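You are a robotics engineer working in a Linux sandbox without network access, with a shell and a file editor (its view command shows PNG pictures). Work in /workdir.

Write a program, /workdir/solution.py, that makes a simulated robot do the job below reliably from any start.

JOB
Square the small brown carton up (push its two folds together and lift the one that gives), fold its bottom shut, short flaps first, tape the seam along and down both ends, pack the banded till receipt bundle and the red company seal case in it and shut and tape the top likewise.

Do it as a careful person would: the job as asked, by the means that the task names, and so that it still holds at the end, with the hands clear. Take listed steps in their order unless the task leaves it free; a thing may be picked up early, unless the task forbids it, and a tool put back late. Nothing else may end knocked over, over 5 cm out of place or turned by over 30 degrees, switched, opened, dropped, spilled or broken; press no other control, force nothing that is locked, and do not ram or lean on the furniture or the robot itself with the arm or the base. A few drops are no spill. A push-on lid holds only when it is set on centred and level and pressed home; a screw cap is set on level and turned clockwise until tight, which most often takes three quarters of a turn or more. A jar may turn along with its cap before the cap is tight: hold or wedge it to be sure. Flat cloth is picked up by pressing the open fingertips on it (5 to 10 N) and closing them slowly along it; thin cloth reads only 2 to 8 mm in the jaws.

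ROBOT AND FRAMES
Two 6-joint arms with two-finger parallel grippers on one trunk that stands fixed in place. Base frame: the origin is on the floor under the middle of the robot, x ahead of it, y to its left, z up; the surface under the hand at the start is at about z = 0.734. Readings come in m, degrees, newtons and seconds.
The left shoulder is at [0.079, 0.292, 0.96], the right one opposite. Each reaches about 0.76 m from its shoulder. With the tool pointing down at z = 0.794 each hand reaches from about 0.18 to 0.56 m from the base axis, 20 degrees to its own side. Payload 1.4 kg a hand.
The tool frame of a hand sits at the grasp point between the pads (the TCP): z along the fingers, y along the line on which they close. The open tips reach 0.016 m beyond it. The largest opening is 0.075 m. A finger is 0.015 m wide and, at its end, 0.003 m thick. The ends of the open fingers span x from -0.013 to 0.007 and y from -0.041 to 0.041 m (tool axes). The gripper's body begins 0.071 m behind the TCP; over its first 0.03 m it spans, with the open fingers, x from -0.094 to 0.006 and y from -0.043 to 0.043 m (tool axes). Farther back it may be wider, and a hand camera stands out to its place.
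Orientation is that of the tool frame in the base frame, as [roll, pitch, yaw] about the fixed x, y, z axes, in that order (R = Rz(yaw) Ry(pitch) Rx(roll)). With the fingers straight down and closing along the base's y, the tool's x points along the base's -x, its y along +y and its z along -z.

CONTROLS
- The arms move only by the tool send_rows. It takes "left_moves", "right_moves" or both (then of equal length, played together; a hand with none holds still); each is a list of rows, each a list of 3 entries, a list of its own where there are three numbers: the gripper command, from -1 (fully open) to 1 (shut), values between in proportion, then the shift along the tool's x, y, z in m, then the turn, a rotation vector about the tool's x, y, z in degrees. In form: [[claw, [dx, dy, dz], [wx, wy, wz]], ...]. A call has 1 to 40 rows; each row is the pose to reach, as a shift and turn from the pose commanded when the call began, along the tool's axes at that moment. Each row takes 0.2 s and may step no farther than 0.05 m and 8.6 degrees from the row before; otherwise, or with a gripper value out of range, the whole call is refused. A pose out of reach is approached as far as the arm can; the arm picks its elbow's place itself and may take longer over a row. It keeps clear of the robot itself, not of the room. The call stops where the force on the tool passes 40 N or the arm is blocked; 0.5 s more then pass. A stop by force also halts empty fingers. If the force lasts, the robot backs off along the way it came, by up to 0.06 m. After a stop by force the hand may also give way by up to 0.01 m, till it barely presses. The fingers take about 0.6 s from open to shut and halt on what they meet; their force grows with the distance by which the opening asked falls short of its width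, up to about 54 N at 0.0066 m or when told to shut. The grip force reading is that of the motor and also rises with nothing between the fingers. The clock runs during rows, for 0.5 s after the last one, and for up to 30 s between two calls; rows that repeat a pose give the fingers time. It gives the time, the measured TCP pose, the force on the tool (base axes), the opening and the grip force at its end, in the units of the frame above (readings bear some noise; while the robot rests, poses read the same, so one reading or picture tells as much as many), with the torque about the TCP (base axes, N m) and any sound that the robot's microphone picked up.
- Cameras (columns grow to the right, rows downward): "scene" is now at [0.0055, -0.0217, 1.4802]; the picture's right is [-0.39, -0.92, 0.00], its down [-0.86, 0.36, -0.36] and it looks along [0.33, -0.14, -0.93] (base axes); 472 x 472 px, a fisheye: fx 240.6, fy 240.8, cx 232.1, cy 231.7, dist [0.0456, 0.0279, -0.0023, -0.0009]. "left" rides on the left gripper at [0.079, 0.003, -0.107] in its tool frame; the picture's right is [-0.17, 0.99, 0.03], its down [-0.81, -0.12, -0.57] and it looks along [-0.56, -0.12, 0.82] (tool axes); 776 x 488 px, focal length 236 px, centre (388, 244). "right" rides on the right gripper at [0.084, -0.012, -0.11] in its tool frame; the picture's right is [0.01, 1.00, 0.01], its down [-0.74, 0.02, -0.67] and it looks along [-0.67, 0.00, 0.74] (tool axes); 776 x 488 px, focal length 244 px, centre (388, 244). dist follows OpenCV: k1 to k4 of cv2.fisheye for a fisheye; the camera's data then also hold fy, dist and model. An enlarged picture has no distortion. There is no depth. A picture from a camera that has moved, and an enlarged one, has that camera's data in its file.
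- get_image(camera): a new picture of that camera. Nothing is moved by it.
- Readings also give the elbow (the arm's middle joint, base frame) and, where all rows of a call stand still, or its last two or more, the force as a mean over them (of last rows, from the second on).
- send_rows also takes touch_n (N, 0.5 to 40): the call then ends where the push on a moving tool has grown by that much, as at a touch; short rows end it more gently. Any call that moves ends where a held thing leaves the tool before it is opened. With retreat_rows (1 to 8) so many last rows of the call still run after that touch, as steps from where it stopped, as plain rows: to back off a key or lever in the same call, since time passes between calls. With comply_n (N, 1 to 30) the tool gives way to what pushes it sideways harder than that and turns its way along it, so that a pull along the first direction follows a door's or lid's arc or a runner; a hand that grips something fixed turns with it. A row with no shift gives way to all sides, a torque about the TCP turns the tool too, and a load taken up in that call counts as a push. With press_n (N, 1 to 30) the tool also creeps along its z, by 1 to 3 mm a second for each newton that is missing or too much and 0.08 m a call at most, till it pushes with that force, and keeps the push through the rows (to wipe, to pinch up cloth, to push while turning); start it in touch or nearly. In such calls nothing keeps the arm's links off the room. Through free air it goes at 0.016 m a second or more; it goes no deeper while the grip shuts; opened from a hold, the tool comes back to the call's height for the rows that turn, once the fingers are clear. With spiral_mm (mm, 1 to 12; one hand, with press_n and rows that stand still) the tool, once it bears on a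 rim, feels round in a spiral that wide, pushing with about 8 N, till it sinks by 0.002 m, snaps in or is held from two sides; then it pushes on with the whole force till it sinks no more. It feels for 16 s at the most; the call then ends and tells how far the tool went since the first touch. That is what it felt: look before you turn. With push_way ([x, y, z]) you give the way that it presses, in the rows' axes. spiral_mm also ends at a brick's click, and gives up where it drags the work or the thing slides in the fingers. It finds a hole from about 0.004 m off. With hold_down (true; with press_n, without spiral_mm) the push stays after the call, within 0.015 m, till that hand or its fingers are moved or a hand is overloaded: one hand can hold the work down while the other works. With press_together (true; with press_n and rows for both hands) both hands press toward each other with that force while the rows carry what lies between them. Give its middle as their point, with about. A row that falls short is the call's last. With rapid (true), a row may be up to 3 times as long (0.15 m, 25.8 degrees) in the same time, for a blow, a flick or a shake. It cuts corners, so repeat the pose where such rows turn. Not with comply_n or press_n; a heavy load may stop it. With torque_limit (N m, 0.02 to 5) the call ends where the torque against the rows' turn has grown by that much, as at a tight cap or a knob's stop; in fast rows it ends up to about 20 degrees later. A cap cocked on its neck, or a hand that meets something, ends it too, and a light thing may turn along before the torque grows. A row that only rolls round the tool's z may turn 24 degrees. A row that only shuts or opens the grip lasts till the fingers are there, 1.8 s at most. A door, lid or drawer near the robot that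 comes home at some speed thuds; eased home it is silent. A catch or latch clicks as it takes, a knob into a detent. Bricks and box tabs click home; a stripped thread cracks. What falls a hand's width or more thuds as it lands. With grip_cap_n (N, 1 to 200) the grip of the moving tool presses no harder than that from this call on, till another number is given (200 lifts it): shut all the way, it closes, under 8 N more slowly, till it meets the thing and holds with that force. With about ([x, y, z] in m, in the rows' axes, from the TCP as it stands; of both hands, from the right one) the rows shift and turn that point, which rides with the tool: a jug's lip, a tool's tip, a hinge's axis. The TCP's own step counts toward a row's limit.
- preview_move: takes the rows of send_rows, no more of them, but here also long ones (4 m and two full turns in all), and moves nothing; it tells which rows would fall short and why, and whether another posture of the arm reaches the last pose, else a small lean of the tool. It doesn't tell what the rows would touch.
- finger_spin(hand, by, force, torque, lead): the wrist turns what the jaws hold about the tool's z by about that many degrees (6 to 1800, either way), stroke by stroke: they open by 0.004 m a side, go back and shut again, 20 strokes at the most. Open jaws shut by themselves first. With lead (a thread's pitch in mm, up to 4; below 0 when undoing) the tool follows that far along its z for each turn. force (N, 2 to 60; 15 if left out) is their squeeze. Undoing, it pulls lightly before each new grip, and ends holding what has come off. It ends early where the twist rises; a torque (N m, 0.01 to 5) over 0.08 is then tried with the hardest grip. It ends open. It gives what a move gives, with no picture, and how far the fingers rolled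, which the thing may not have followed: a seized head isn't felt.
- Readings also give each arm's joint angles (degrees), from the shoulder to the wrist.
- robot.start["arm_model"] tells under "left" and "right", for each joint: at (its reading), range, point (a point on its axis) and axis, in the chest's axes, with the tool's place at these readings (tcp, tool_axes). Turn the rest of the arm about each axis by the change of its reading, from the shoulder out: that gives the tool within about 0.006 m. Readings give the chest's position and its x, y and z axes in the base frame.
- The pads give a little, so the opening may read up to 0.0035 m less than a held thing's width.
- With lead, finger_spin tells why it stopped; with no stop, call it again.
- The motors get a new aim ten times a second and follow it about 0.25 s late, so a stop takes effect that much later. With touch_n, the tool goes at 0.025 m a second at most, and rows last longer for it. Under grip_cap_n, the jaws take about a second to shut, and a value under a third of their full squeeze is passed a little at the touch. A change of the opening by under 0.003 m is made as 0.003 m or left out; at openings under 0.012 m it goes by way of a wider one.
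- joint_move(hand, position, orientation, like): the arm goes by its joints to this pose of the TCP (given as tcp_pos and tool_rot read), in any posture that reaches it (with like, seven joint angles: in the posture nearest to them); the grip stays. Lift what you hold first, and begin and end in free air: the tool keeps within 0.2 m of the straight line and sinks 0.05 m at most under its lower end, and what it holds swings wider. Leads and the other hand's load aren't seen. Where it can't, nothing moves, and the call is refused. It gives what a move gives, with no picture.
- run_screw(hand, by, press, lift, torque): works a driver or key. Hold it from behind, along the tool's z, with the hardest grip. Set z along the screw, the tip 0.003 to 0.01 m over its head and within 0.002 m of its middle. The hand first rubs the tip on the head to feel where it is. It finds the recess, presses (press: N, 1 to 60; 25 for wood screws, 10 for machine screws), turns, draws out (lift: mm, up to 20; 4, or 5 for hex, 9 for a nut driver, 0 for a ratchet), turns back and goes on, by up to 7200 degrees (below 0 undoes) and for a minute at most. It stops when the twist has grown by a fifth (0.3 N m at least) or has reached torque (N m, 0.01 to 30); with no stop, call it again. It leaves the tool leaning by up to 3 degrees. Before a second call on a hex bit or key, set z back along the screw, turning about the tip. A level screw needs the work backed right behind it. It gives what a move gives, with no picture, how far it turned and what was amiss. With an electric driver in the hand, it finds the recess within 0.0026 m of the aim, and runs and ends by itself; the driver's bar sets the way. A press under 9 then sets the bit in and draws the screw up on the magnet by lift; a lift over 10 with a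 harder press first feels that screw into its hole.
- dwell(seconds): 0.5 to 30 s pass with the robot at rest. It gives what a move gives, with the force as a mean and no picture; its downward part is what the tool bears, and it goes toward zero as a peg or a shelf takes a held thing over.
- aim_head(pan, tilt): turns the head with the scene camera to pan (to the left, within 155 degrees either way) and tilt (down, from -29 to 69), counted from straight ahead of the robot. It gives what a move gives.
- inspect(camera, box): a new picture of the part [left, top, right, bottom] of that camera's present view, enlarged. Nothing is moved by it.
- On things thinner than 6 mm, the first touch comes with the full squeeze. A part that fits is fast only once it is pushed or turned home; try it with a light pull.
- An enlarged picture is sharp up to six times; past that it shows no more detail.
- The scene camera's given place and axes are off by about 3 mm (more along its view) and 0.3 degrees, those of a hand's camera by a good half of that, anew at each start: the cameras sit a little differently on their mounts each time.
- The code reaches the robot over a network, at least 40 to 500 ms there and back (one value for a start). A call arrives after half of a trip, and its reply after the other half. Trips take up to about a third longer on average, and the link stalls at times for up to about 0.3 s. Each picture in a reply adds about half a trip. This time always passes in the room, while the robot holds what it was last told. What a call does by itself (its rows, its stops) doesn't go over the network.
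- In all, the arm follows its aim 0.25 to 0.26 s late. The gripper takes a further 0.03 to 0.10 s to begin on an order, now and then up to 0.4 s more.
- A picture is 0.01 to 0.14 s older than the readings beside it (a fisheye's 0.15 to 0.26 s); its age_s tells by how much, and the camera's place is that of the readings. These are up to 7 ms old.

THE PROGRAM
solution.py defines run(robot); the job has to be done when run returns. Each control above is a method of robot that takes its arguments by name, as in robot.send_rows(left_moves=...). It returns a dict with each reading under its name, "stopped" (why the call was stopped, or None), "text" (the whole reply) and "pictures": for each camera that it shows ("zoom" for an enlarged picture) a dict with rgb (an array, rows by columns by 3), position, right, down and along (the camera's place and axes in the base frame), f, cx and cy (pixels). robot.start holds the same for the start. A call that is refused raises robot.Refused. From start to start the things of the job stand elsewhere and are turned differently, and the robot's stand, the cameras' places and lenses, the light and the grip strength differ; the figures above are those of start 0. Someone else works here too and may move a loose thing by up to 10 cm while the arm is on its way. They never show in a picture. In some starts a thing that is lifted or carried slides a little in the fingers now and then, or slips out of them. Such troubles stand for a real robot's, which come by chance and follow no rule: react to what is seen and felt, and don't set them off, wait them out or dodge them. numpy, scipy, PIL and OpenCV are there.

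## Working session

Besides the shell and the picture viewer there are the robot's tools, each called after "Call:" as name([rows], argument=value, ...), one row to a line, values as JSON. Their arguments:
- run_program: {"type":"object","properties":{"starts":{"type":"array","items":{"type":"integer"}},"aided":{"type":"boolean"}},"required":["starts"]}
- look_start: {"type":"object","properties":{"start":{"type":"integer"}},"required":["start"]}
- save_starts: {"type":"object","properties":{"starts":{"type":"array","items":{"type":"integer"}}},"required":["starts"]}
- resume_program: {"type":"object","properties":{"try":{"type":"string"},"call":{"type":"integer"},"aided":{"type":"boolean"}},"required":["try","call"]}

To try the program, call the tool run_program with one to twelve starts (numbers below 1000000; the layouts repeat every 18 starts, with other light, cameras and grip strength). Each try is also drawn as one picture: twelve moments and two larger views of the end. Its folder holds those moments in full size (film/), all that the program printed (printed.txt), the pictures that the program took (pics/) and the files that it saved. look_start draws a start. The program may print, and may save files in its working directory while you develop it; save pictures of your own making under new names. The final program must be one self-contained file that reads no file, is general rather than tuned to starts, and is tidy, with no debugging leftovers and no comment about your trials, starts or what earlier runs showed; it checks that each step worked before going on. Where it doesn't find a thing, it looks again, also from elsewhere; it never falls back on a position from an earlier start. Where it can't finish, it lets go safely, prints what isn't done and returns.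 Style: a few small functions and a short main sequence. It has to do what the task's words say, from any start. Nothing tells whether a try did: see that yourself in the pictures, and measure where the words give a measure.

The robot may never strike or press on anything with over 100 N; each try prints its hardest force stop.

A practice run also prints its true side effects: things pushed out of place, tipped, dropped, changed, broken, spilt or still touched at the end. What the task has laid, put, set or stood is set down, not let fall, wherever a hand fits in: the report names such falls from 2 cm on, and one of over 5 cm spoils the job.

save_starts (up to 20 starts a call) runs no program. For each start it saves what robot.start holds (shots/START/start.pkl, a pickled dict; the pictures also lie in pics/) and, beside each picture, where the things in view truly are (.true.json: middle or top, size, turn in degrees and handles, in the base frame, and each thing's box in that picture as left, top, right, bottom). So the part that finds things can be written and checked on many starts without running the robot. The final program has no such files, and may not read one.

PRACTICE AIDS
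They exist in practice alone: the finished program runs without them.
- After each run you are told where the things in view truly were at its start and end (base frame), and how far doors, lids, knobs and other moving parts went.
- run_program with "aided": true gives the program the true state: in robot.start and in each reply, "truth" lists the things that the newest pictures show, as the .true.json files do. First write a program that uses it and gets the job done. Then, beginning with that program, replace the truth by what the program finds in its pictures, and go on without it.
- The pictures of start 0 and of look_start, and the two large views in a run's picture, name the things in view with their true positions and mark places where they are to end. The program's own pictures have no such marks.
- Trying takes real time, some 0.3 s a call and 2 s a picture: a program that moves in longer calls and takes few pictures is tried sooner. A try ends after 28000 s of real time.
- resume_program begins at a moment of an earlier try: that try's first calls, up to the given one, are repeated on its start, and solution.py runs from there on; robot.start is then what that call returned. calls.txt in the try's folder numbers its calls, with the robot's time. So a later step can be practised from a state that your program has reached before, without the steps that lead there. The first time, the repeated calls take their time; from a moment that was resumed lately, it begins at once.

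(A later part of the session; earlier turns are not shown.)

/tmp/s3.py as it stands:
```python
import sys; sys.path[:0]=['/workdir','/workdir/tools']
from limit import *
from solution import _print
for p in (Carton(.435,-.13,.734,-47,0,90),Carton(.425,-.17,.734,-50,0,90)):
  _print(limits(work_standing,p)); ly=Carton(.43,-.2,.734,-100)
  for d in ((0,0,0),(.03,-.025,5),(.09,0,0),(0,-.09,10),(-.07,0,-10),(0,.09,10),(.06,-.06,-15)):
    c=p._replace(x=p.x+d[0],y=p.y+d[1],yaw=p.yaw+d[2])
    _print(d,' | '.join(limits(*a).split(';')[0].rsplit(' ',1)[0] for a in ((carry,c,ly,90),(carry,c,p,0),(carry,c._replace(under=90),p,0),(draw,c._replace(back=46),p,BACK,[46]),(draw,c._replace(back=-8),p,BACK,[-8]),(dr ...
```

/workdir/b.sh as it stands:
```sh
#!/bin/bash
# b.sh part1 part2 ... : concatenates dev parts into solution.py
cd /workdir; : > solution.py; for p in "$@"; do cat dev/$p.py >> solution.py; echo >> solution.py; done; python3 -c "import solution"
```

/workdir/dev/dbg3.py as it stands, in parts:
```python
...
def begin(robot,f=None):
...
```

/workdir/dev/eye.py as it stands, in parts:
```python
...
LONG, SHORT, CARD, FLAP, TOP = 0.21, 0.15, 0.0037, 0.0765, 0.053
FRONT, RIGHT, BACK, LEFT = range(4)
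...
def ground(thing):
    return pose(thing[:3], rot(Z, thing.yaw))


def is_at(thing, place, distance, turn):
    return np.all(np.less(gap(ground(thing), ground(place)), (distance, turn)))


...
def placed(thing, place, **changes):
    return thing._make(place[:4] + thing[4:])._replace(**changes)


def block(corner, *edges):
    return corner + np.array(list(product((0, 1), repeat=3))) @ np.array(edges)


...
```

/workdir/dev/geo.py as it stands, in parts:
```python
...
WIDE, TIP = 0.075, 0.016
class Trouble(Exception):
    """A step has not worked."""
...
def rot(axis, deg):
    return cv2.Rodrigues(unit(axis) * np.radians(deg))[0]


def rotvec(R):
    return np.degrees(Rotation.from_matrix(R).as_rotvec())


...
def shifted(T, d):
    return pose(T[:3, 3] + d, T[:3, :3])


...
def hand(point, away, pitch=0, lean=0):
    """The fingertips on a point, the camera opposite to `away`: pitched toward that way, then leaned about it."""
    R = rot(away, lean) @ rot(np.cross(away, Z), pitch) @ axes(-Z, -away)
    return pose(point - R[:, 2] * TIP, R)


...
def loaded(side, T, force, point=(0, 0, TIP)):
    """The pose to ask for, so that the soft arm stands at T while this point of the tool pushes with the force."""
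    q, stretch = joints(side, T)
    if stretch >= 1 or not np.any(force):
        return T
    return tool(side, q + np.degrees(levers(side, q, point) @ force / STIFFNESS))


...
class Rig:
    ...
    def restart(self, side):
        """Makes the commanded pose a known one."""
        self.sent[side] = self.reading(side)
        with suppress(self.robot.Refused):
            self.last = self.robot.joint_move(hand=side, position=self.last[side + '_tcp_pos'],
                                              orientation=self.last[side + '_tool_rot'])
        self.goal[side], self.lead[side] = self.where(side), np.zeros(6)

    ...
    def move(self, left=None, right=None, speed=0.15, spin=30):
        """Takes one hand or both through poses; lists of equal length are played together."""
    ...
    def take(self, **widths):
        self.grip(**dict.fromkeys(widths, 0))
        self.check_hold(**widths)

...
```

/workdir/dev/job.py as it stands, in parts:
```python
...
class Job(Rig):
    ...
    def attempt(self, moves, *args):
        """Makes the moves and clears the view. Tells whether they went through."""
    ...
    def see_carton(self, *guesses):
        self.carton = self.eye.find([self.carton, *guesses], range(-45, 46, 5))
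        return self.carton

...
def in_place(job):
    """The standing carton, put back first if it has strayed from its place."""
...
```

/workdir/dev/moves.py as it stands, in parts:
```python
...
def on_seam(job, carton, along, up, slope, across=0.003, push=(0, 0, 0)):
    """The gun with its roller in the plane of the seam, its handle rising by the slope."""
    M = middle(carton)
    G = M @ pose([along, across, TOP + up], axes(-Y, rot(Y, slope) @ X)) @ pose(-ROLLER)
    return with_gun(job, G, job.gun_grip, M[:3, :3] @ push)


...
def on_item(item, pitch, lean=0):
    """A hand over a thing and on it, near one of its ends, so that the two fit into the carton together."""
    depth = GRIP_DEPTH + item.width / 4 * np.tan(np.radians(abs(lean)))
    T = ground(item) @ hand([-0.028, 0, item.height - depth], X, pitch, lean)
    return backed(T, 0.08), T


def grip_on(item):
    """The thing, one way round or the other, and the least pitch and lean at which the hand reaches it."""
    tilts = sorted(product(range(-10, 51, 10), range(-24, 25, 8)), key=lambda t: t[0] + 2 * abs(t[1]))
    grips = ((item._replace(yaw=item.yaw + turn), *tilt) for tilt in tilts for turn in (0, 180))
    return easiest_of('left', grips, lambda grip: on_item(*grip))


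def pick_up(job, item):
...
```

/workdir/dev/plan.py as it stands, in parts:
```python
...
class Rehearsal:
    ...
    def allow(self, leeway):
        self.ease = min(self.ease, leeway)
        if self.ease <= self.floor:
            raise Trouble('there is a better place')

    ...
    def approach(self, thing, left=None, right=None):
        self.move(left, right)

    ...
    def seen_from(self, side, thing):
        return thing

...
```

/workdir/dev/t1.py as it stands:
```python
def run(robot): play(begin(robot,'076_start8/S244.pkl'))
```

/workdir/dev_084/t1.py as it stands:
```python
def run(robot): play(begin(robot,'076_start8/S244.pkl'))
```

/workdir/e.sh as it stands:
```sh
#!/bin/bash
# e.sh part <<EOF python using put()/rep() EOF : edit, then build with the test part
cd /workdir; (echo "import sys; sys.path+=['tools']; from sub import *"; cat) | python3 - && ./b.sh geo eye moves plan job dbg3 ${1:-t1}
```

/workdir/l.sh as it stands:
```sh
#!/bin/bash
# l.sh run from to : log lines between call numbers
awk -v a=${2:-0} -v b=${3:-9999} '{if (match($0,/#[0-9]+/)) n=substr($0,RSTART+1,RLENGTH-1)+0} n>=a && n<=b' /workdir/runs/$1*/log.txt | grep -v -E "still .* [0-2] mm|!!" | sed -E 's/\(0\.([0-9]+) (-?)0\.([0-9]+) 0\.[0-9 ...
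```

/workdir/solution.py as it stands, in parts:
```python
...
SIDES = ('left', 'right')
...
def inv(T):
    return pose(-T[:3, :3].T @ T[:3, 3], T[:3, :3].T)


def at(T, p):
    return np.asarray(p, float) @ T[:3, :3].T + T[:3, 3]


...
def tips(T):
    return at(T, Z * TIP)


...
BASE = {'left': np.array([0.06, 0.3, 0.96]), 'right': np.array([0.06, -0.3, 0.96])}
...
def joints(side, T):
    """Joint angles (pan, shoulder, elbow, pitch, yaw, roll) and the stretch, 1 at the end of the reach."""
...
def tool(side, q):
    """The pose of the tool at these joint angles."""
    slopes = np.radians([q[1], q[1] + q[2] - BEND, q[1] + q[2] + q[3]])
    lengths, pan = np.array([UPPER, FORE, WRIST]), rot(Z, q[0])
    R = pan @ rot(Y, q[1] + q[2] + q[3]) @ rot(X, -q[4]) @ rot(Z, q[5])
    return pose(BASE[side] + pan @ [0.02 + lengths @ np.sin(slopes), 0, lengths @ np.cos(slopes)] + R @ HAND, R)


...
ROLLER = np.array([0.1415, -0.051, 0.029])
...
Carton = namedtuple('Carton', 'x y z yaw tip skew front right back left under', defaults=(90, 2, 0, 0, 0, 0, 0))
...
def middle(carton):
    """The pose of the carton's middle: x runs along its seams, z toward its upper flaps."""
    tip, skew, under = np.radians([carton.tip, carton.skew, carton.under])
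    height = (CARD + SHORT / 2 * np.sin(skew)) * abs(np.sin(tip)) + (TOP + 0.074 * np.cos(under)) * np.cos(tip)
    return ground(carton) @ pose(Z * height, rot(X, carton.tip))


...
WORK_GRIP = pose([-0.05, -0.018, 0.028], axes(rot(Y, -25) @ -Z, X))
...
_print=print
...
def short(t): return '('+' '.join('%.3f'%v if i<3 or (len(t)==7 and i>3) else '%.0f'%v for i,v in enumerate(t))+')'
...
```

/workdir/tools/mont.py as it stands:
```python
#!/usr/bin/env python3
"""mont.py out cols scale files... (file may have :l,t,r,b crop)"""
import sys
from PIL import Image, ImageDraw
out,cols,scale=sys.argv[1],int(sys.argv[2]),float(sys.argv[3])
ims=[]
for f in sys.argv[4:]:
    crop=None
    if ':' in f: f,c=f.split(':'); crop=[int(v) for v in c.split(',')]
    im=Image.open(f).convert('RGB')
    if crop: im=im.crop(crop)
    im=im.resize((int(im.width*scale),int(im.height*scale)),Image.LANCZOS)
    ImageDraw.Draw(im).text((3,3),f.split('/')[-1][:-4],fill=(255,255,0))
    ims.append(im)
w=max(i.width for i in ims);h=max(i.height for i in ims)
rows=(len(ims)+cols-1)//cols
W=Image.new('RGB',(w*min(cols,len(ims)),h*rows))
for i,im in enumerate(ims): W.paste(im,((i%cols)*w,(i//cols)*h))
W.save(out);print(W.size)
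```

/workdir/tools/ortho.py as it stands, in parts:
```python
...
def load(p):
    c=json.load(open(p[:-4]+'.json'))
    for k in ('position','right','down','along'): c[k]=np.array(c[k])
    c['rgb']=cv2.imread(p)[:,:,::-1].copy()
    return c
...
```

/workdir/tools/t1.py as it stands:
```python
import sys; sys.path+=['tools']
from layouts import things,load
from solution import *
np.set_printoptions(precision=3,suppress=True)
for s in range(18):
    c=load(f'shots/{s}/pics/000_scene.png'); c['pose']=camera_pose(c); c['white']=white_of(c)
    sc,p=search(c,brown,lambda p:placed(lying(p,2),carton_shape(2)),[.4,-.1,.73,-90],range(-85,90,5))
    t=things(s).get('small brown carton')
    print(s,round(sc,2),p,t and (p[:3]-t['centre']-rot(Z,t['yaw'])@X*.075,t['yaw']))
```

```bash
cd /workdir && cat > /tmp/s7.py <<'E'
import sys; sys.path[:0]=['/workdir','/workdir/tools']
from solution import *
from solution import _print
for f in sorted(glob.glob('runs/%s*/J.pkl'%sys.argv[1])):
    J=pickle.load(open(f,'rb'))
    for side in SIDES:
        for name,sel in (('swing',lambda L:'swing' in L[6] and 'approach' in L[6]),):
            E=np.array([(joints(side,L[10])[0]-joints(side,L[9])[0])*np.sign(L[5]) for L in J if L[1]==side and sel(L)])
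            _print(f[5:-6],side[0],name,len(E),np.median(E,0).round(2),E.std(0).round(2))
E
python3 /tmp/s7.py 091; grep -h item runs/091*/log.txt | cut -c1-150 | grep -v -E "3[0-9][0-9]\.|2[0-9][0-9]\."
```

```text
091_start1 l swing 21 [ 0.44  0.17 -0.06 -0.28 -0.01 -0.14] [0.24 0.4  0.71 0.53 0.39 0.26]
091_start1 r swing 13 [ 0.32 -0.06  0.15 -0.05 -0.23 -0.08] [0.29 0.36 0.54 0.43 0.41 0.39]
091_start17 l swing 19 [ 0.55  0.35  0.16 -0.34 -0.03 -0.12] [0.31 0.45 0.49 0.65 0.42 0.37]
091_start17 r swing 13 [ 0.2   0.31 -0.33 -0.03  0.09  0.02] [0.21 0.5  0.41 0.4  0.68 0.43]
091_start2 l swing 25 [ 0.33  0.04 -0.2  -0.38  0.03 -0.11] [0.25 0.47 0.57 0.43 0.36 0.21]
091_start2 r swing 22 [-0.06  0.07 -0.23  0.15 -0.34 -0.02] [0.67 0.77 0.7  0.61 0.5  0.55]
091_start3 l swing 8 [ 0.49 -0.22 -0.51 -0.18  0.24 -0.19] [0.16 0.49 1.   0.62 0.3  0.44]
091_start3 r swing 9 [ 0.24 -0.17 -0.56  0.36  0.17 -0.13] [0.28 0.37 0.4  0.44 0.42 0.53]
091_start5 l swing 13 [ 0.5  -0.03 -0.31 -0.18  0.39 -0.16] [0.08 0.32 0.42 0.4  0.28 0.16]
091_start5 r swing 14 [ 0.2   0.12 -0.23  0.09 -0.3  -0.03] [0.12 0.26 0.41 0.31 0.54 0.57]
091_start6 l swing 24 [ 0.47  0.04 -0.29 -0.26 -0.03 -0.28] [0.18 0.51 0.55 0.55 0.31 0.34]
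091_start6 r swing 21 [ 0.05  0.08 -0.07  0.08  0.18 -0.15] [0.19 0.39 0.47 0.49 0.45 0.3 ]
  item ('banded', array([ 4.,  2., 16.]), 90.0, 0) ('red co', array([ 1., -6., 50.]), 92.0, 0)
  item ('banded', array([  8., -11.,  20.]), 82.0, 0) ('red co', array([ 5., -5., 54.]), 89.0, 0)
```

```bash
cd /workdir && sed -n 936p solution.py; python3 - <<'E'
import sys; sys.path[:0]=['/workdir','/workdir/tools']
from solution import *
from solution import _print
for r,ns in (('091_start5',(221,266,311)),('091_start3',(222,)),('091_start2',(232,277,322)),('091_start6',(0,)),('091_start1',(0,)),('091_start17',(0,))):
  J=pickle.load(open('/workdir/runs/%s/J.pkl'%r,'rb'))
  S=pickle.load(open(sorted(glob.glob('runs/%s/S*.pkl'%r),key=lambda f:int(f.split('/S')[1][:-4]))[4],'rb')); c=Carton(*S['S']['carton'][1]); M=inv(middle(c))
  _print(r,short(c[:4]),'base v %.0f'%(at(M,BASE['left'])[1]*1e3))
  T=[L for L in J if 'tape' in L[6] and L[1]=='left'][:7]
  L=T[-1] if 0 else [L for L in J if L[6][-2]=='tape' and L[1]=='left'][1]
  _print('  left where',(tips(M@L[10])*1e3).round(),'read',(tips(M@tool('left',L[4]))*1e3).round(),'sent',(tips(M@tool('left',L[3]))*1e3).round(),L[0])
  L=[K for K in J if K[6][-2]=='roll' and K[0]<L[0]][-1]
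  ro=lambda T:(at(M@T@inv(WORK_GRIP),[ROLLER,[-.15,-.018,.029]])*1e3).round().ravel()
  _print('  right where',ro(L[10]),'read',ro(tool('right',L[4])),'sent',ro(tool('right',L[3])))
E
./l.sh 091_start2 205 335 | grep -v -E "weight|see .*\(\[" | head -40
```

```text
        roll((0, 0.01, 72, 0.007), (-0.1, 0.01, 42, 0.011), push=-5 * Z)
091_start5 (0.426 -0.118 0.735 -49) base v 2
  left where [-44.  59.  47.] read [-43.  60.  52.] sent [-105.   68.  -47.] 219
  right where [ 59.  -3.  63.  83.  -0. 355.] read [ 49.  -8.  59.  86.   2. 350.] sent [ 52.  -2.  66.  81.   0. 358.]
091_start3 (0.431 -0.146 0.722 -55) base v -53
  left where [-41.  60.  52.] read [-47.  65.  45.] sent [-112.   71.  -57.] 220
  right where [ 62.  -2.  61.  85.   2. 354.] read [ 70.   4.  71.  68.  -3. 364.] sent [ 69.   5.  73.  63.  -6. 366.]
091_start2 (0.407 -0.147 0.730 -55) base v -30
  left where [-43.  59.  49.] read [-39.  61.  51.] sent [-99.  69. -51.] 230
  right where [ 67. -14.  69.  90.  -2. 361.] read [ 65. -10.  76.  84.  -7. 368.] sent [ 55.  -8.  70.  74.  -3. 363.]
091_start6 (0.429 -0.154 0.731 -48) base v 29
  left where [-42.  61.  46.] read [-40.  57.  64.] sent [-103.   65.  -45.] 233
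  right where [ 64.  -2.  65.  84.   2. 357.] read [ 70.   4.  77.  80.  -3. 370.] sent [ 68.   7.  81.  73.  -5. 374.]
091_start1 (0.435 -0.138 0.727 -49) base v 0
  left where [-44.  60.  48.] read [-46.  64.  50.] sent [-110.   71.  -52.] 224
  right where [ 61.  -4.  63.  84.   3. 355.] read [ 48.   0.  68.  84.   1. 359.] sent [ 49.   4.  74.  78.  -2. 366.]
091_start17 (0.404 -0.167 0.734 -52) base v 19
  left where [-44.  60.  49.] read [-42.  66.  49.] sent [-108.   75.  -57.] 225
  right where [ 59.  -9.  61.  83.   4. 353.] read [ 34. -10.  59.  90.   9. 347.] sent [ 37.  -6.  63.  86.   8. 352.]
 #205 see 0.88 (457 -611 30) | 
 #206 see 0.72 (406 -147 -55 0 87 48 90 47 90 0) | FBF=48
 #219 hand 0.82 (413 -149 -55 0 87 49 90 49 90 0) [5. 4. 0.] l e[0 2 1] F[ 6 -6 4] BBF=49 FBF=48 LBF=94 RBF=93 RW=88 [ 0.412 -0.146 0.858] y-55.0
 #221 hand 0.49 (408 -148 -55 0 86 50 90 48 90 0) [1. 0. 0.] l e[ 51 -63 79] F[ 0 0 15] BBF=89 FBF=90 LBF=94 RBF=93 RW=87 [ 0.414 -0.147 0.858] y-55.0
 grip -4.8 -2.0 1.7 1.00 true [ 4. -4. 28.] droop 2.3
 heard rip, rip
 heard rip
 heard rip, rip, rip, rip, rip, rip
 heard snap
#241 use_gun: an arm falls short
 #248 see 0.69 (408 -148 -55 0 87 90 90 84 90 0) | FBF=90
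 lane [-0.06 -0.03 -0. -0. 0.03 0.04 0.05 0.28 0.69 0.7 0.69 0.68 0.7 0.72 0.72 0.72 0.76 0.75 0.74 0.76 0.77 0.78 0.79]
 #250 see 0.89 (462 -603 30) | 
 #251 see 0.66 (408 -148 -55 0 87 89 90 83 90 0) | FBF=90
 #264 hand 0.89 (413 -150 -55 0 88 90 90 87 90 0) [4. 3. 0.] l e[ 0 1 -5] F[ 8 -8 4] BBF=90 FBF=90 LBF=94 RBF=93 RW=87 [ 0.414 -0.147 0.858] y-55.0
 #266 hand 0.52 (408 -148 -55 0 87 89 90 81 90 0) [-0. -0. 0.] l e[ 44 -55 79] F[-3 1 20] BBF=90 FBF=90 LBF=94 RBF=93 RW=87 [ 0.414 -0.147 0.858] y-55.0
 grip -1.4 -1.3 -1.1 1.00 true [-1. -5. 31.] droop 0.5
 heard rip, rip
 heard rip, rip
 heard rip, rip, rip, rip, rip, rip
 heard rip
 heard snap
#286 use_gun: an arm falls short
 #293 see 0.69 (408 -148 -55 0 87 90 90 85 90 0) | FBF=90
 lane [-0.04 -0.03 -0.02 0.04 0.08 0.24 0.66 0.67 0.69 0.69 0.7 0.68 0.72 0.73 0.72 0.72 0.75 0.75 0.75 0.77 0.77 0.79 0.79]
 #295 see 0.87 (457 -606 30) | 
 #296 see 0.66 (408 -148 -55 0 87 90 90 83 90 0) | FBF=90
 #309 hand 0.89 (413 -150 -55 0 87 91 90 87 90 0) [4. 3. 0.] l e[ 0 2 -6] F[ 7 -8 3] BBF=90 FBF=90 LBF=94 RBF=93 RW=87 [ 0.413 -0.147 0.858] y-55.0
 #311 hand 0.50 (408 -148 -55 0 87 89 90 82 90 0) [-0. 0. 0.] l e[ 44 -55 79] F[-3 3 20] BBF=90 FBF=90 LBF=94 RBF=93 RW=87 [ 0.413 -0.147 0.858] y-55.0
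 grip -0.1 -1.8 -0.9 1.00 true [-2. -5. 31.] droop 0.7
 heard rip, rip
 heard rip, rip
 heard rip, rip, rip, rip, rip
 heard rip, rip
 heard rip
 heard rip, rip
 heard snap
```

```bash
cd /workdir && for s in 3 5 2 6; do echo "== $s $(grep -m1 place runs/091_start$s/log.txt)"; ./l.sh 091_start$s 115 210 | grep -E "see .* 0 [89][0-9] |===" | cut -c1-110 | sed -E 's/ see [0-9.]+//' ; done
```

```text
== 3  place 1 (0.445 -0.130 0.722 -47)
 #122 (438 -135 -47 0 88 0 0 -6 1 0) | 
=== #122 t=294 4 fold_shut
 #131 (446 -125 -45 0 85 0 1 -7 20 0) | 
 #140 (439 -133 -45 0 82 0 19 -6 19 0) | 
 #141 (439 -134 -45 0 82 0 19 -7 19 0) | 
 #158 (435 -131 -48 0 86 -2 90 -7 90 0) | 
 #167 (449 -134 -46 0 86 -2 90 18 90 0) | 
 #176 (443 -135 -46 0 86 16 90 18 91 0) | FBF=17
 #177 (444 -135 -46 0 86 16 90 18 91 0) | FBF=17
 #194 (431 -146 -55 0 87 48 90 51 91 0) | FBF=50
=== #194 t=458 5 tape_seam
 #196 (431 -146 -55 0 87 48 90 32 91 0) | FBF=50
== 5  place 3 (0.425 -0.120 0.735 -47)
 #121 (417 -122 -47 0 89 1 1 -8 1 0) | 
=== #121 t=305 4 fold_shut
 #130 (423 -113 -45 0 86 1 1 -8 20 0) | 
 #139 (423 -124 -45 0 83 1 19 -8 20 0) | 
 #140 (423 -124 -45 0 83 1 19 -8 19 0) | 
 #157 (419 -121 -48 0 86 -1 90 -9 90 0) | 
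 #166 (425 -122 -47 0 86 -1 90 17 90 0) | 
 #175 (423 -124 -47 0 86 17 90 18 91 0) | FBF=17
 #176 (424 -124 -47 0 86 17 90 18 91 0) | FBF=17
 #193 (426 -118 -49 0 86 46 90 50 91 0) | 
=== #193 t=477 5 tape_seam
 #195 (425 -118 -49 0 87 46 90 50 91 0) | 
== 2  place 0 (0.415 -0.140 0.730 -50)
=== #121 t=260 3 make_true
 #132 (407 -145 -51 0 89 2 1 -9 1 0) | 
=== #132 t=290 4 fold_shut
 #141 (417 -142 -50 0 86 2 1 -9 20 0) | 
 #150 (417 -148 -49 0 82 1 19 -9 19 0) | 
 #151 (417 -148 -49 0 82 1 19 -9 19 0) | 
 #168 (415 -144 -51 0 87 -1 90 -9 90 0) | 
 #177 (413 -145 -51 0 86 -0 90 17 90 0) | 
 #186 (414 -142 -49 0 86 18 90 17 90 0) | FBF=17
 #187 (414 -142 -49 0 87 18 90 17 90 0) | FBF=17
 #204 (407 -147 -55 0 87 48 90 47 90 0) | FBF=48
=== #204 t=435 5 tape_seam
 #206 (406 -147 -55 0 87 48 90 47 90 0) | FBF=48
== 6  place 0 (0.425 -0.160 0.731 -47)
=== #121 t=291 3 make_true
 #132 (422 -164 -47 0 88 1 0 -7 1 0) | 
=== #132 t=323 4 fold_shut
 #141 (427 -158 -46 0 86 1 1 -7 20 0) | 
 #150 (420 -161 -45 0 84 1 20 -7 19 0) | 
 #151 (420 -161 -45 0 84 1 19 -7 19 0) | 
 #171 (420 -157 -45 0 87 -1 90 -9 90 0) | 
 #180 (424 -162 -47 0 87 -1 90 17 91 0) | 
 #189 (424 -164 -47 0 87 17 90 17 91 0) | FBF=17
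 #190 (425 -164 -47 0 87 17 90 17 91 0) | FBF=17
 #207 (429 -154 -48 0 87 50 90 27 91 0) | FBF=49
=== #207 t=497 5 tape_seam
 #209 (429 -154 -48 0 87 50 90 27 91 0) | FBF=49
```

```bash
cd /workdir && cat > dev/t2.py <<'E'
def run(robot):
    job=begin(robot,'091_start5/S193.pkl'); c0=job.carton; job.jaws.update(left=.012,right=0)
    def cmd(s,T): return tool(s,joints(s,shifted(T,-job.error[s][6:]))[0]-job.error[s][:6])
    def ok(c,u,turn,pitch):
        b=loaded('left',middle(c)@hand([u,.058,TOP],rot(Z,turn)@X,pitch),-16*Z)
        R=[on_seam(job,c,*s,push=p) for s,p in (((.06,.01,88),-5*Z),((0,.01,72,.007),-5*Z),((-.1,.01,42,.011),-5*Z),((-.135,.014,30),0*Z),((-.137,-.028,32),0*Z),((-.119,-.061,41),4*X),((-.119,-.058,60),3*X),((-.135,-.05,60),0*X),((-.135,.045,60),0*X))]
        rows={s+'_moves':[[1-2*job.jaws[s]/WIDE,D[:3,3].tolist(),rotvec(D[:3,:3]).tolist()] for D in (inv(job.sent[s])@cmd(s,T) for T in W)] for s,W in zip(SIDES,([b]*len(R),R))}
        t=job.robot.preview_move(**rows)['text']; return 'other arm' not in t,t
    for v in ((-.04,-50,60),(-.07,-50,60),(-.07,-70,60),(-.07,-65,70),(-.04,-70,60),(-.07,-85,65)):
        for yaw in range(-45,-70,-2):
            c=c0._replace(yaw=yaw); good,t=ok(c,*v)
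            if not good: break
        _print(v,yaw,'v_base %.0f'%(at(inv(ground(c)),BASE['left'])[1]*1e3),re.findall(r'row \d+: [^;]*',t)[:3])
E
./b.sh geo eye moves plan job dbg3 t2
```

```text
(no output)
```

Call:
resume_program(try="091_start5", call=219, aided=true)

```text
start 5: the program ran to its end; ended at 557 s after 29 calls; force stops 0; side effects: returns back bottom is still touched; returns gun is still touched; picture: runs/092_start5/film.png
truly, at the start (base frame, m): small brown carton middle [0.416, -0.154, 0.737], turned -97.0 degrees; banded till receipt bundle middle [0.422, 0.169, 0.761], turned -172.0 degrees; small brown carton inside top [0.372, -0.149, 0.814], turned -97.0 degrees; red company seal case middle [0.522, 0.22, 0.755], turned -51.0 degrees; small brown carton back wall middle [0.399, -0.303, 0.746], turned to 178.0 degrees (shut 90.0, open 0.0); small brown carton back bottom flap middle [0.311, -0.292, 0.746], turned to 0.0 degrees (shut 90.0, open 0.0); small brown carton front bottom flap middle [0.328, -0.143, 0.737], turned to 0.0 degrees (shut 90.0, open 0.0); small brown carton left bottom flap middle [0.336, -0.114, 0.743], turned to 0.0 degrees (shut 90.0, open 0.0); small brown carton left wall middle [0.42, -0.124, 0.743], turned to 2.0 degrees (shut 90.0, open 0.0); small brown carton back top flap middle [0.487, -0.313, 0.746], turned to 0.0 degrees (shut 90.0, open 0.0); small brown carton front top flap middle [0.505, -0.164, 0.737], turned to 0.0 degrees (shut 90.0, open 0.0); small brown carton left top flap middle [0.504, -0.134, 0.743], turned to 0.0 degrees (shut 90.0, open 0.0); outgoing goods tray middle [0.442, 0.223, 0.742], turned -46.0 degrees; carton leaflet middle [0.722, -0.216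, 0.868], turned -82.0 degrees; red tape gun middle [0.472, -0.57, 0.764], turned -24.0 degrees
truly, at the end (base frame, m): small brown carton middle [0.369, -0.162, 0.862], turned -50.0 degrees; banded till receipt bundle middle [0.422, 0.171, 0.761], turned -172.0 degrees; small brown carton inside top [0.427, -0.112, 0.906], turned -50.0 degrees; red company seal case middle [0.522, 0.222, 0.755], turned -51.0 degrees; small brown carton back bottom flap middle [0.461, -0.092, 0.912], turned to 90.4 degrees (shut 90.0, open 0.0); small brown carton left bottom flap middle [0.383, -0.063, 0.905], turned to 95.5 degrees (shut 90.0, open 0.0); red tape gun middle [0.487, -0.197, 1.069], turned -39.0 degrees; small brown carton back wall middle [0.49, -0.068, 0.862], turned to 92.6 degrees (shut 90.0, open 0.0); small brown carton left wall middle [0.36, -0.033, 0.862], turned to 87.4 degrees (shut 90.0, open 0.0); small brown carton front bottom flap middle [0.398, -0.137, 0.912], turned to 90.4 degrees (shut 90.0, open 0.0); small brown carton back top flap middle [0.489, -0.068, 0.773], turned to 1.2 degrees (shut 90.0, open 0.0); small brown carton left top flap middle [0.36, -0.033, 0.777], turned to -1.3 degrees (shut 90.0, open 0.0); small brown carton front top flap middle [0.369, -0.162, 0.773], turned to 0.5 degrees (shut 90.0, open 0.0); outgoing goods tray middle [0.442, 0.225, 0.742], turned -46.0 degrees; carton leaflet middle [0.722, -0.216, 0.868], turned -82.0 degrees
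truly, parts that move: small brown carton back wall turns from 90 (shut) to 0 (open) degrees: 178 at the start, 49.8 to 178 on the way, 92.6 at the end; small brown carton back bottom flap turns from 90 (shut) to 0 (open) degrees: 0 at the start, -14.3 to 90.4 on the way, 90.4 at the end; small brown carton front bottom flap turns from 90 (shut) to 0 (open) degrees: 0 at the start, -5.6 to 90.4 on the way, 90.4 at the end; small brown carton left bottom flap turns from 90 (shut) to 0 (open) degrees: 0 at the start, 0 to 164.6 on the way, 95.5 at the end; small brown carton left wall turns from 90 (shut) to 0 (open) degrees: 2 at the start, 2 to 130.2 on the way, 87.4 at the end; small brown carton back top flap turns from 90 (shut) to 0 (open) degrees: 0 at the start, -0.3 to 3.3 on the way, 1.2 at the end; small brown carton front top flap turns from 90 (shut) to 0 (open) degrees: 0 at the start, -0.9 to 3.5 on the way, 0.5 at the end; small brown carton left top flap turns from 90 (shut) to 0 (open) degrees: 0 at the start, -1.4 to 0 on the way, -1.3 at the end
(-0.04, -50, 60) -49 v_base -2 ['row 4: the arm would meet the other arm']
(-0.07, -50, 60) -53 v_base -41 ['row 4: the arm would meet the other arm']
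(-0.07, -70, 60) -53 v_base -41 ['row 1: joint 4 at its end (1 is at the shoulder)', 'row 3: the arm would meet the other arm']
(-0.07, -65, 70) -55 v_base -60 ['row 1: joint 4 at its end (1 is at the shoulder)', 'row 4: the arm would meet the other arm']
(-0.04, -70, 60) -49 v_base -2 ['row 4: the arm would meet the other arm']
(-0.07, -85, 65) -51 v_base -21 ['row 1: joint 4 at its end (1 is at the shoulder)', 'row 3: the arm would meet the other arm']
```

```bash
cd /workdir; python3 - <<'E'
import sys; sys.path[:0]=['/workdir','/workdir/tools']
from solution import *
from solution import _print
np.set_printoptions(precision=0)
for L in pickle.load(open('/workdir/runs/091_start3/J.pkl','rb')):
    if 220<=L[0]: _print(L[0],L[1][0],L[6][-3:-1],'sent',L[3],'read',L[4],'goal',joints(L[1],L[9])[0],'%.2f'%joints(L[1],L[9])[1])
E
sed -n '222,240p' runs/091_start3/calls.txt | tr '\n' ';'
```

```text
220 l ['use_gun', 'tape'] sent [-29.  61.  58.  62. -43.  62.] read [-30.  54.  53.  56. -55.  63.] goal [-30.  55.  66.  51. -46.  62.] 0.90
221 r ['tape', 'roll'] sent [ 64.  -8. 116.   5. -42. -24.] read [ 64.  -9. 117.   5. -43. -26.] goal [ 73.   4. 112.   3. -54. -25.] 0.66
224 r ['use_gun', 'tape'] sent [ -0.  -5.  96.  15.  26. -33.] read [ -0.  -5.  99.  19.  25. -32.] goal [ -1.  -4.  95.  17.  26. -30.] 0.76
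225 l ['use_gun', 'tape'] sent [-30.  42.  54.  54. -54.  62.] read [-32.  53.  48.  63. -44.  62.] goal [-30.  39.  62.  45. -57.  62.] 0.91
226 r ['tape', 'swing'] sent [-31.  -5.  95.  16.  27. -34.] read [-32.  -5.  98.  20.  26. -33.] goal [-31.  -4.  95.  17.  26. -30.] 0.76
227 r ['set_gun', 'swing'] sent [-60.  61.  62.  60.  30.  76.] read [-60.  60.  64.  58.  26.  75.] goal [-59.  61.  61.  62.  29.  80.] 0.92
228 r ['use_gun', 'set_gun'] sent [-60.  67.  65.  51.  23.  76.] read [-60.  65.  65.  52.  24.  76.] goal [-59.  67.  62.  55.  25.  80.] 0.91
229 r ['use_gun', 'set_gun'] sent [-60.  67.  65.  51.  23.  76.] read [-60.  65.  65.  51.  24.  76.] goal [-59.  67.  62.  55.  25.  80.] 0.91
230 r ['use_gun', 'set_gun'] sent [-60.  56.  60.  64.  23.  76.] read [-60.  57.  62.  63.  23.  76.] goal [-59.  59.  59.  66.  25.  80.] 0.92
231 l ['attempt', 'let_go'] sent [-30.  42.  54.  54. -54.  62.] read [-32.  53.  48.  64. -44.  62.] goal [-30.  39.  62.  45. -57.  62.] 0.91
231 r ['attempt', 'let_go'] sent [-60.  56.  60.  64.  23.  76.] read [-60.  56.  62.  63.  23.  76.] goal [-59.  59.  59.  66.  25.  80.] 0.92
232 l ['attempt', 'let_go'] sent [-33.  54.  47.  64. -42.  61.] read [-32.  56.  44.  66. -43.  59.] goal [-32.  48.  58.  53. -46.  62.] 0.93
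233 l ['let_go', 'swing'] sent [-33.  36.  51.  61. -43.  61.] read [-36.  55.  35.  76. -32.  58.] goal [-32.  33.  58.  53. -46.  62.] 0.93
234 r ['attempt', 'let_go'] sent [-60.  55.  63.  62.  22.  76.] read [-60.  56.  63.  62.  23.  76.] goal [-59.  58.  60.  66.  24.  80.] 0.92
235 r ['let_go', 'swing'] sent [-60.  40.  63.  63.  23.  76.] read [-59.  41.  63.  63.  23.  76.] goal [-59.  43.  60.  66.  24.  80.] 0.92
222 531.7 s send_rows;223 533.0 s joint_move;224 538.0 s send_rows;225 540.8 s send_rows;226 543.3 s send_rows;227 549.1 s send_rows;228 551.7 s send_rows;229 553.2 s send_rows;230 555.0 s send_rows;231 556.6 s send_rows;232 558.3 s send_rows;233 560.9 s send_rows;234 562.1 s send_rows;235 564.6 s send_rows;236 568.0 s send_rows;237 569.0 s joint_move;238 569.9 s joint_move;
```

```bash
cd /workdir && echo "def run(robot): play(begin(robot,'091_start17/S266.pkl'),1)" > dev/t1.py && ./e.sh t1 <<'E'
rep('eye','''    if not isinstance(thing, Gun):
        return [at(ground(thing), block([-0.5, -0.5, 0], X, Y, Z) * thing[4:])]''','''    if not isinstance(thing, Gun):
        low, high = CASE_SIDES if isinstance(thing, Case) else (0, 1)
        return [at(ground(thing), block([-0.5, -0.5, low], X, Y, Z * (high - low)) * thing[4:])]''',
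'''TABLE = 0.734
''','''TABLE = 0.734
CASE_SIDES = 0.3, 0.85  # the part of the rounded case's height that shows in its outline
''',
'([0, 0] if thing.tip else [8, 1]) * 2 + [0]','([0] * 5 if thing.tip else [8, 1, 8 * (thing.back < 30), 1, 0])')
rep('geo','width + 0.008','width + 0.012',
'''            for side in SIDES:
                self.restart(side)
            raise Trouble(trouble)''','''            for side in SIDES if self.last['stopped'] else aims[0]:
                self.restart(side)
            raise Trouble(trouble)''',
'''        """Takes one hand or both to a pose by the joints."""
        ends = {s: (joints(s, self.goal[s])[0], joints(s, T)[0]) for s, T in zip(SIDES, (left, right)) if T is not None}
        self.move(**{s: [tool(s, q) for q in np.linspace(*ends[s], 9)[1:]] for s in ends}, speed=0.22, spin=40)''',
'''        """Takes one hand or both to a pose by the joints, slowing down at the end."""
        ends = {s: (joints(s, self.goal[s])[0], joints(s, T)[0]) for s, T in zip(SIDES, (left, right)) if T is not None}
        shares = [*np.linspace(0.12, 0.95, 8), 0.98, 0.993, 1]
        self.move(**{s: [tool(s, a + t * (b - a)) for t in shares] for s, (a, b) in ends.items()}, speed=0.22, spin=40)''')
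rep('moves','hand([-0.04, 0.058, TOP]','hand([-0.072, 0.058, TOP]')
put('moves','''def pick_up(job, item):
    item, *tilt = grip_on(item)
    job.jaws['left'] = min(WIDE, item.width + 0.03)
    job.approach(item, left=on_item(item, *tilt)[0])
    hover, pick = on_item(placed(item, job.seen_from('left', item)), *tilt)
    job.move(left=[hover, pick], speed=0.06)
    job.take(left=item.width)
    return hover, pick''')
rep('job','''        for side in SIDES:
            with suppress(Trouble):
                self.move(**{side: easiest''','''        for side in SIDES:
            self.restart(side)
            with suppress(Trouble):
                self.move(**{side: easiest''')
put('job','''def in_place(job):
    """The standing carton, put back first if it has strayed from its place."""
    for _ in range(3):
        carton = job.see_carton()
        if is_at(carton, job.standing, 0.022, 9) and past_shoulder(carton) > -0.012:
            return carton
        if carton.back < 65:
            job.attempt(draw, carton, job.standing, BACK, [carton.back])
        else:
            job.attempt(carry, carton, job.standing, 0)
    return job.see_carton()''')
rep('plan','''def work_standing(job, place):
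    """The seam has to point past the left shoulder, or the gun's handle would meet the left arm."""
    job.allow(300 * at(inv(ground(place)), BASE['left'])[1])
''','''def past_shoulder(carton):
    """How far the seam points past the left shoulder. The gun's handle needs that room beside the left arm."""
    return at(inv(ground(carton)), BASE['left'])[1]


def work_standing(job, place):
    job.allow(300 * past_shoulder(place))
''')
E
python3 /tmp/s3.py | head -1
```

```text
3 J4 r fold:847; 4 bcam r tape:942; 7 stretch r fold:843; 8 J4 l fold:843
```

Call:
resume_program(try="091_start17", call=266, aided=true)

```text
start 17: the program ran to its end; ended at 773 s after 82 calls; force stops 0; side effects: none; picture: runs/093_start17/film.png
truly, at the start (base frame, m): banded till receipt bundle middle [0.57, 0.044, 0.758], turned 22.0 degrees; small brown carton inside top [0.483, -0.199, 0.812], turned -129.0 degrees; red company seal case middle [0.563, 0.125, 0.751], turned -142.0 degrees; small brown carton back bottom flap middle [0.354, -0.287, 0.745], turned to 0.0 degrees (shut 90.0, open 0.0); small brown carton back wall middle [0.423, -0.343, 0.745], turned to 178.0 degrees (shut 90.0, open 0.0); small brown carton right bottom flap middle [0.338, -0.313, 0.738], turned to -0.0 degrees (shut 90.0, open 0.0); small brown carton back top flap middle [0.492, -0.399, 0.745], turned to 0.0 degrees (shut 90.0, open 0.0); small brown carton front bottom flap middle [0.449, -0.171, 0.735], turned to 0.0 degrees (shut 90.0, open 0.0); small brown carton left bottom flap middle [0.471, -0.15, 0.742], turned to 0.0 degrees (shut 90.0, open 0.0); small brown carton left wall middle [0.537, -0.204, 0.742], turned to 2.0 degrees (shut 90.0, open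 0.0); small brown carton front top flap middle [0.587, -0.283, 0.735], turned to 0.0 degrees (shut 90.0, open 0.0); small brown carton left top flap middle [0.603, -0.257, 0.742], turned to 0.0 degrees (shut 90.0, open 0.0); red tape gun middle [0.504, -0.649, 0.763], turned -40.0 degrees
truly, at the end (base frame, m): small brown carton middle [0.464, -0.104, 0.786], turned -50.0 degrees; banded till receipt bundle middle [0.402, -0.155, 0.758], turned 42.0 degrees; small brown carton inside top [0.405, -0.153, 0.741], turned -50.0 degrees; red company seal case middle [0.399, -0.153, 0.791], turned -137.0 degrees; small brown carton back top flap middle [0.35, -0.206, 0.875], turned to 1.1 degrees (shut 90.0, open 0.0); small brown carton back wall middle [0.35, -0.206, 0.786], turned to 92.6 degrees (shut 90.0, open 0.0); red tape gun middle [0.422, -0.668, 0.763], turned 10.0 degrees
truly, parts that move: small brown carton back bottom flap turns from 90 (shut) to 0 (open) degrees: 0 at the start, -12.7 to 90.4 on the way, 90.3 at the end; small brown carton back wall turns from 90 (shut) to 0 (open) degrees: 178 at the start, 50.7 to 178 on the way, 92.6 at the end; small brown carton right bottom flap turns from 90 (shut) to 0 (open) degrees: -0 at the start, -0 to 165.6 on the way, 91.8 at the end; small brown carton back top flap turns from 90 (shut) to 0 (open) degrees: 0 at the start, -0.3 to 2.5 on the way, 1.1 at the end; small brown carton front bottom flap turns from 90 (shut) to 0 (open) degrees: 0 at the start, -6.4 to 90.4 on the way, 90.3 at the end; small brown carton left bottom flap turns from 90 (shut) to 0 (open) degrees: 0 at the start, 0 to 163.3 on the way, 90.2 at the end; small brown carton left wall turns from 90 (shut) to 0 (open) degrees: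 2 at the start, 2 to 129.3 on the way, 87.4 at the end; small brown carton front top flap turns from 90 (shut) to 0 (open) degrees: 0 at the start, -13.1 to 3.6 on the way, -10.8 at the end
#348 OK
```

```bash
cd /workdir && ./l.sh 093 | grep -v "0 90"; python3 /tmp/s7.py 093 2>&1 | head -1; tools/mont.py /tmp/m.png 2 0.6 runs/093*/pics/*_left.png
```

```text
 #275 see 0.99 (564 062 14 0.123 0.054 0.042) | ([0.572, 0.066, 0.758], 14.0, 0)
 place 4 (420 300 0)
 #279 still 0.27 18 mm 20
 #284 hand 0.98 (562 061 14 0.120 0.053 0.041) [-2. -1. 0.] l e[-1 -1 1] F[-8 8 0] FTF=-11 RW=87 [ 0.408 -0.157 0.786] y-50.0
 #294 see 0.86 (418 295 0 0.125 0.054 0.042) | ([0.426, 0.301, 0.754], 0.0, 0)
 #299 hand 0.69 (419 299 -0 0.125 0.055 0.042) [1. 3. 0.] l e[ 2 -3 -1] F[-9 2 0] FTF=-11 LW=87 [ 0.408 -0.157 0.786] y-50.0
 item ('banded', array([-0., -4., 17.]), 93.0, 0) ('red co', array([-121., 324., 10.]), 80.0, 0)
 lane 0.5
 #313 see 0.93 (565 142 30 0.093 0.031 0.028) | ([0.575, 0.148, 0.751], -150.0, 0)
 place 4 (410 300 0)
 #317 still 0.60 30 mm 1
 #322 hand 1.00 (565 141 30 0.090 0.030 0.027) [-0. -1. 0.] l e[1 0 4] F[-9 7 0] FTF=-11 RW=87 [ 0.407 -0.155 0.786] y-50.0
 #332 see 1.00 (414 297 -0 0.087 0.028 0.027) | ([0.42, 0.301, 0.747], 180.0, 0)
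 #337 hand 1.00 (415 299 -0 0.085 0.030 0.027) [1. 2. 0.] l e[ 2 -2 0] F[-9 2 0] FTF=-11 LW=87 [ 0.407 -0.155 0.786] y-50.0
 item ('banded', array([-0., -4., 17.]), 92.0, 0) ('red co', array([-4., -5., 50.]), 93.0, 0)
 lane 0.81
=== #348 t=772 9 fold_shut
#348 OK
093_start17 l swing 10 [ 0.09  0.14  0.3  -0.49 -0.05  0.04] [0.15 0.42 0.35 0.62 0.47 0.27]
(930, 584)
```

View /tmp/m.png

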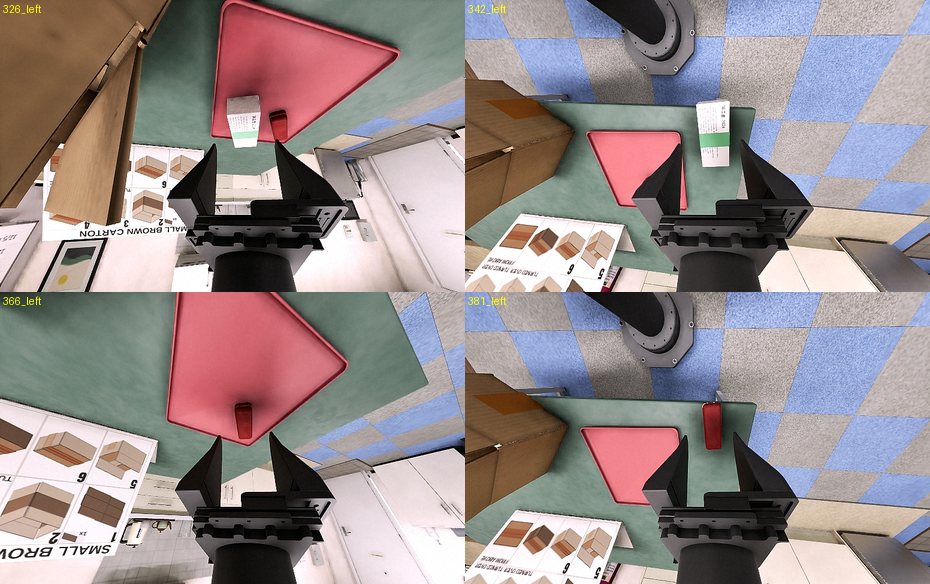

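```bash
cd /workdir; ./b.sh geo eye moves plan job dbg3 all; rm -rf dev_093; cp -r dev dev_093
```

```text
(no output)
```

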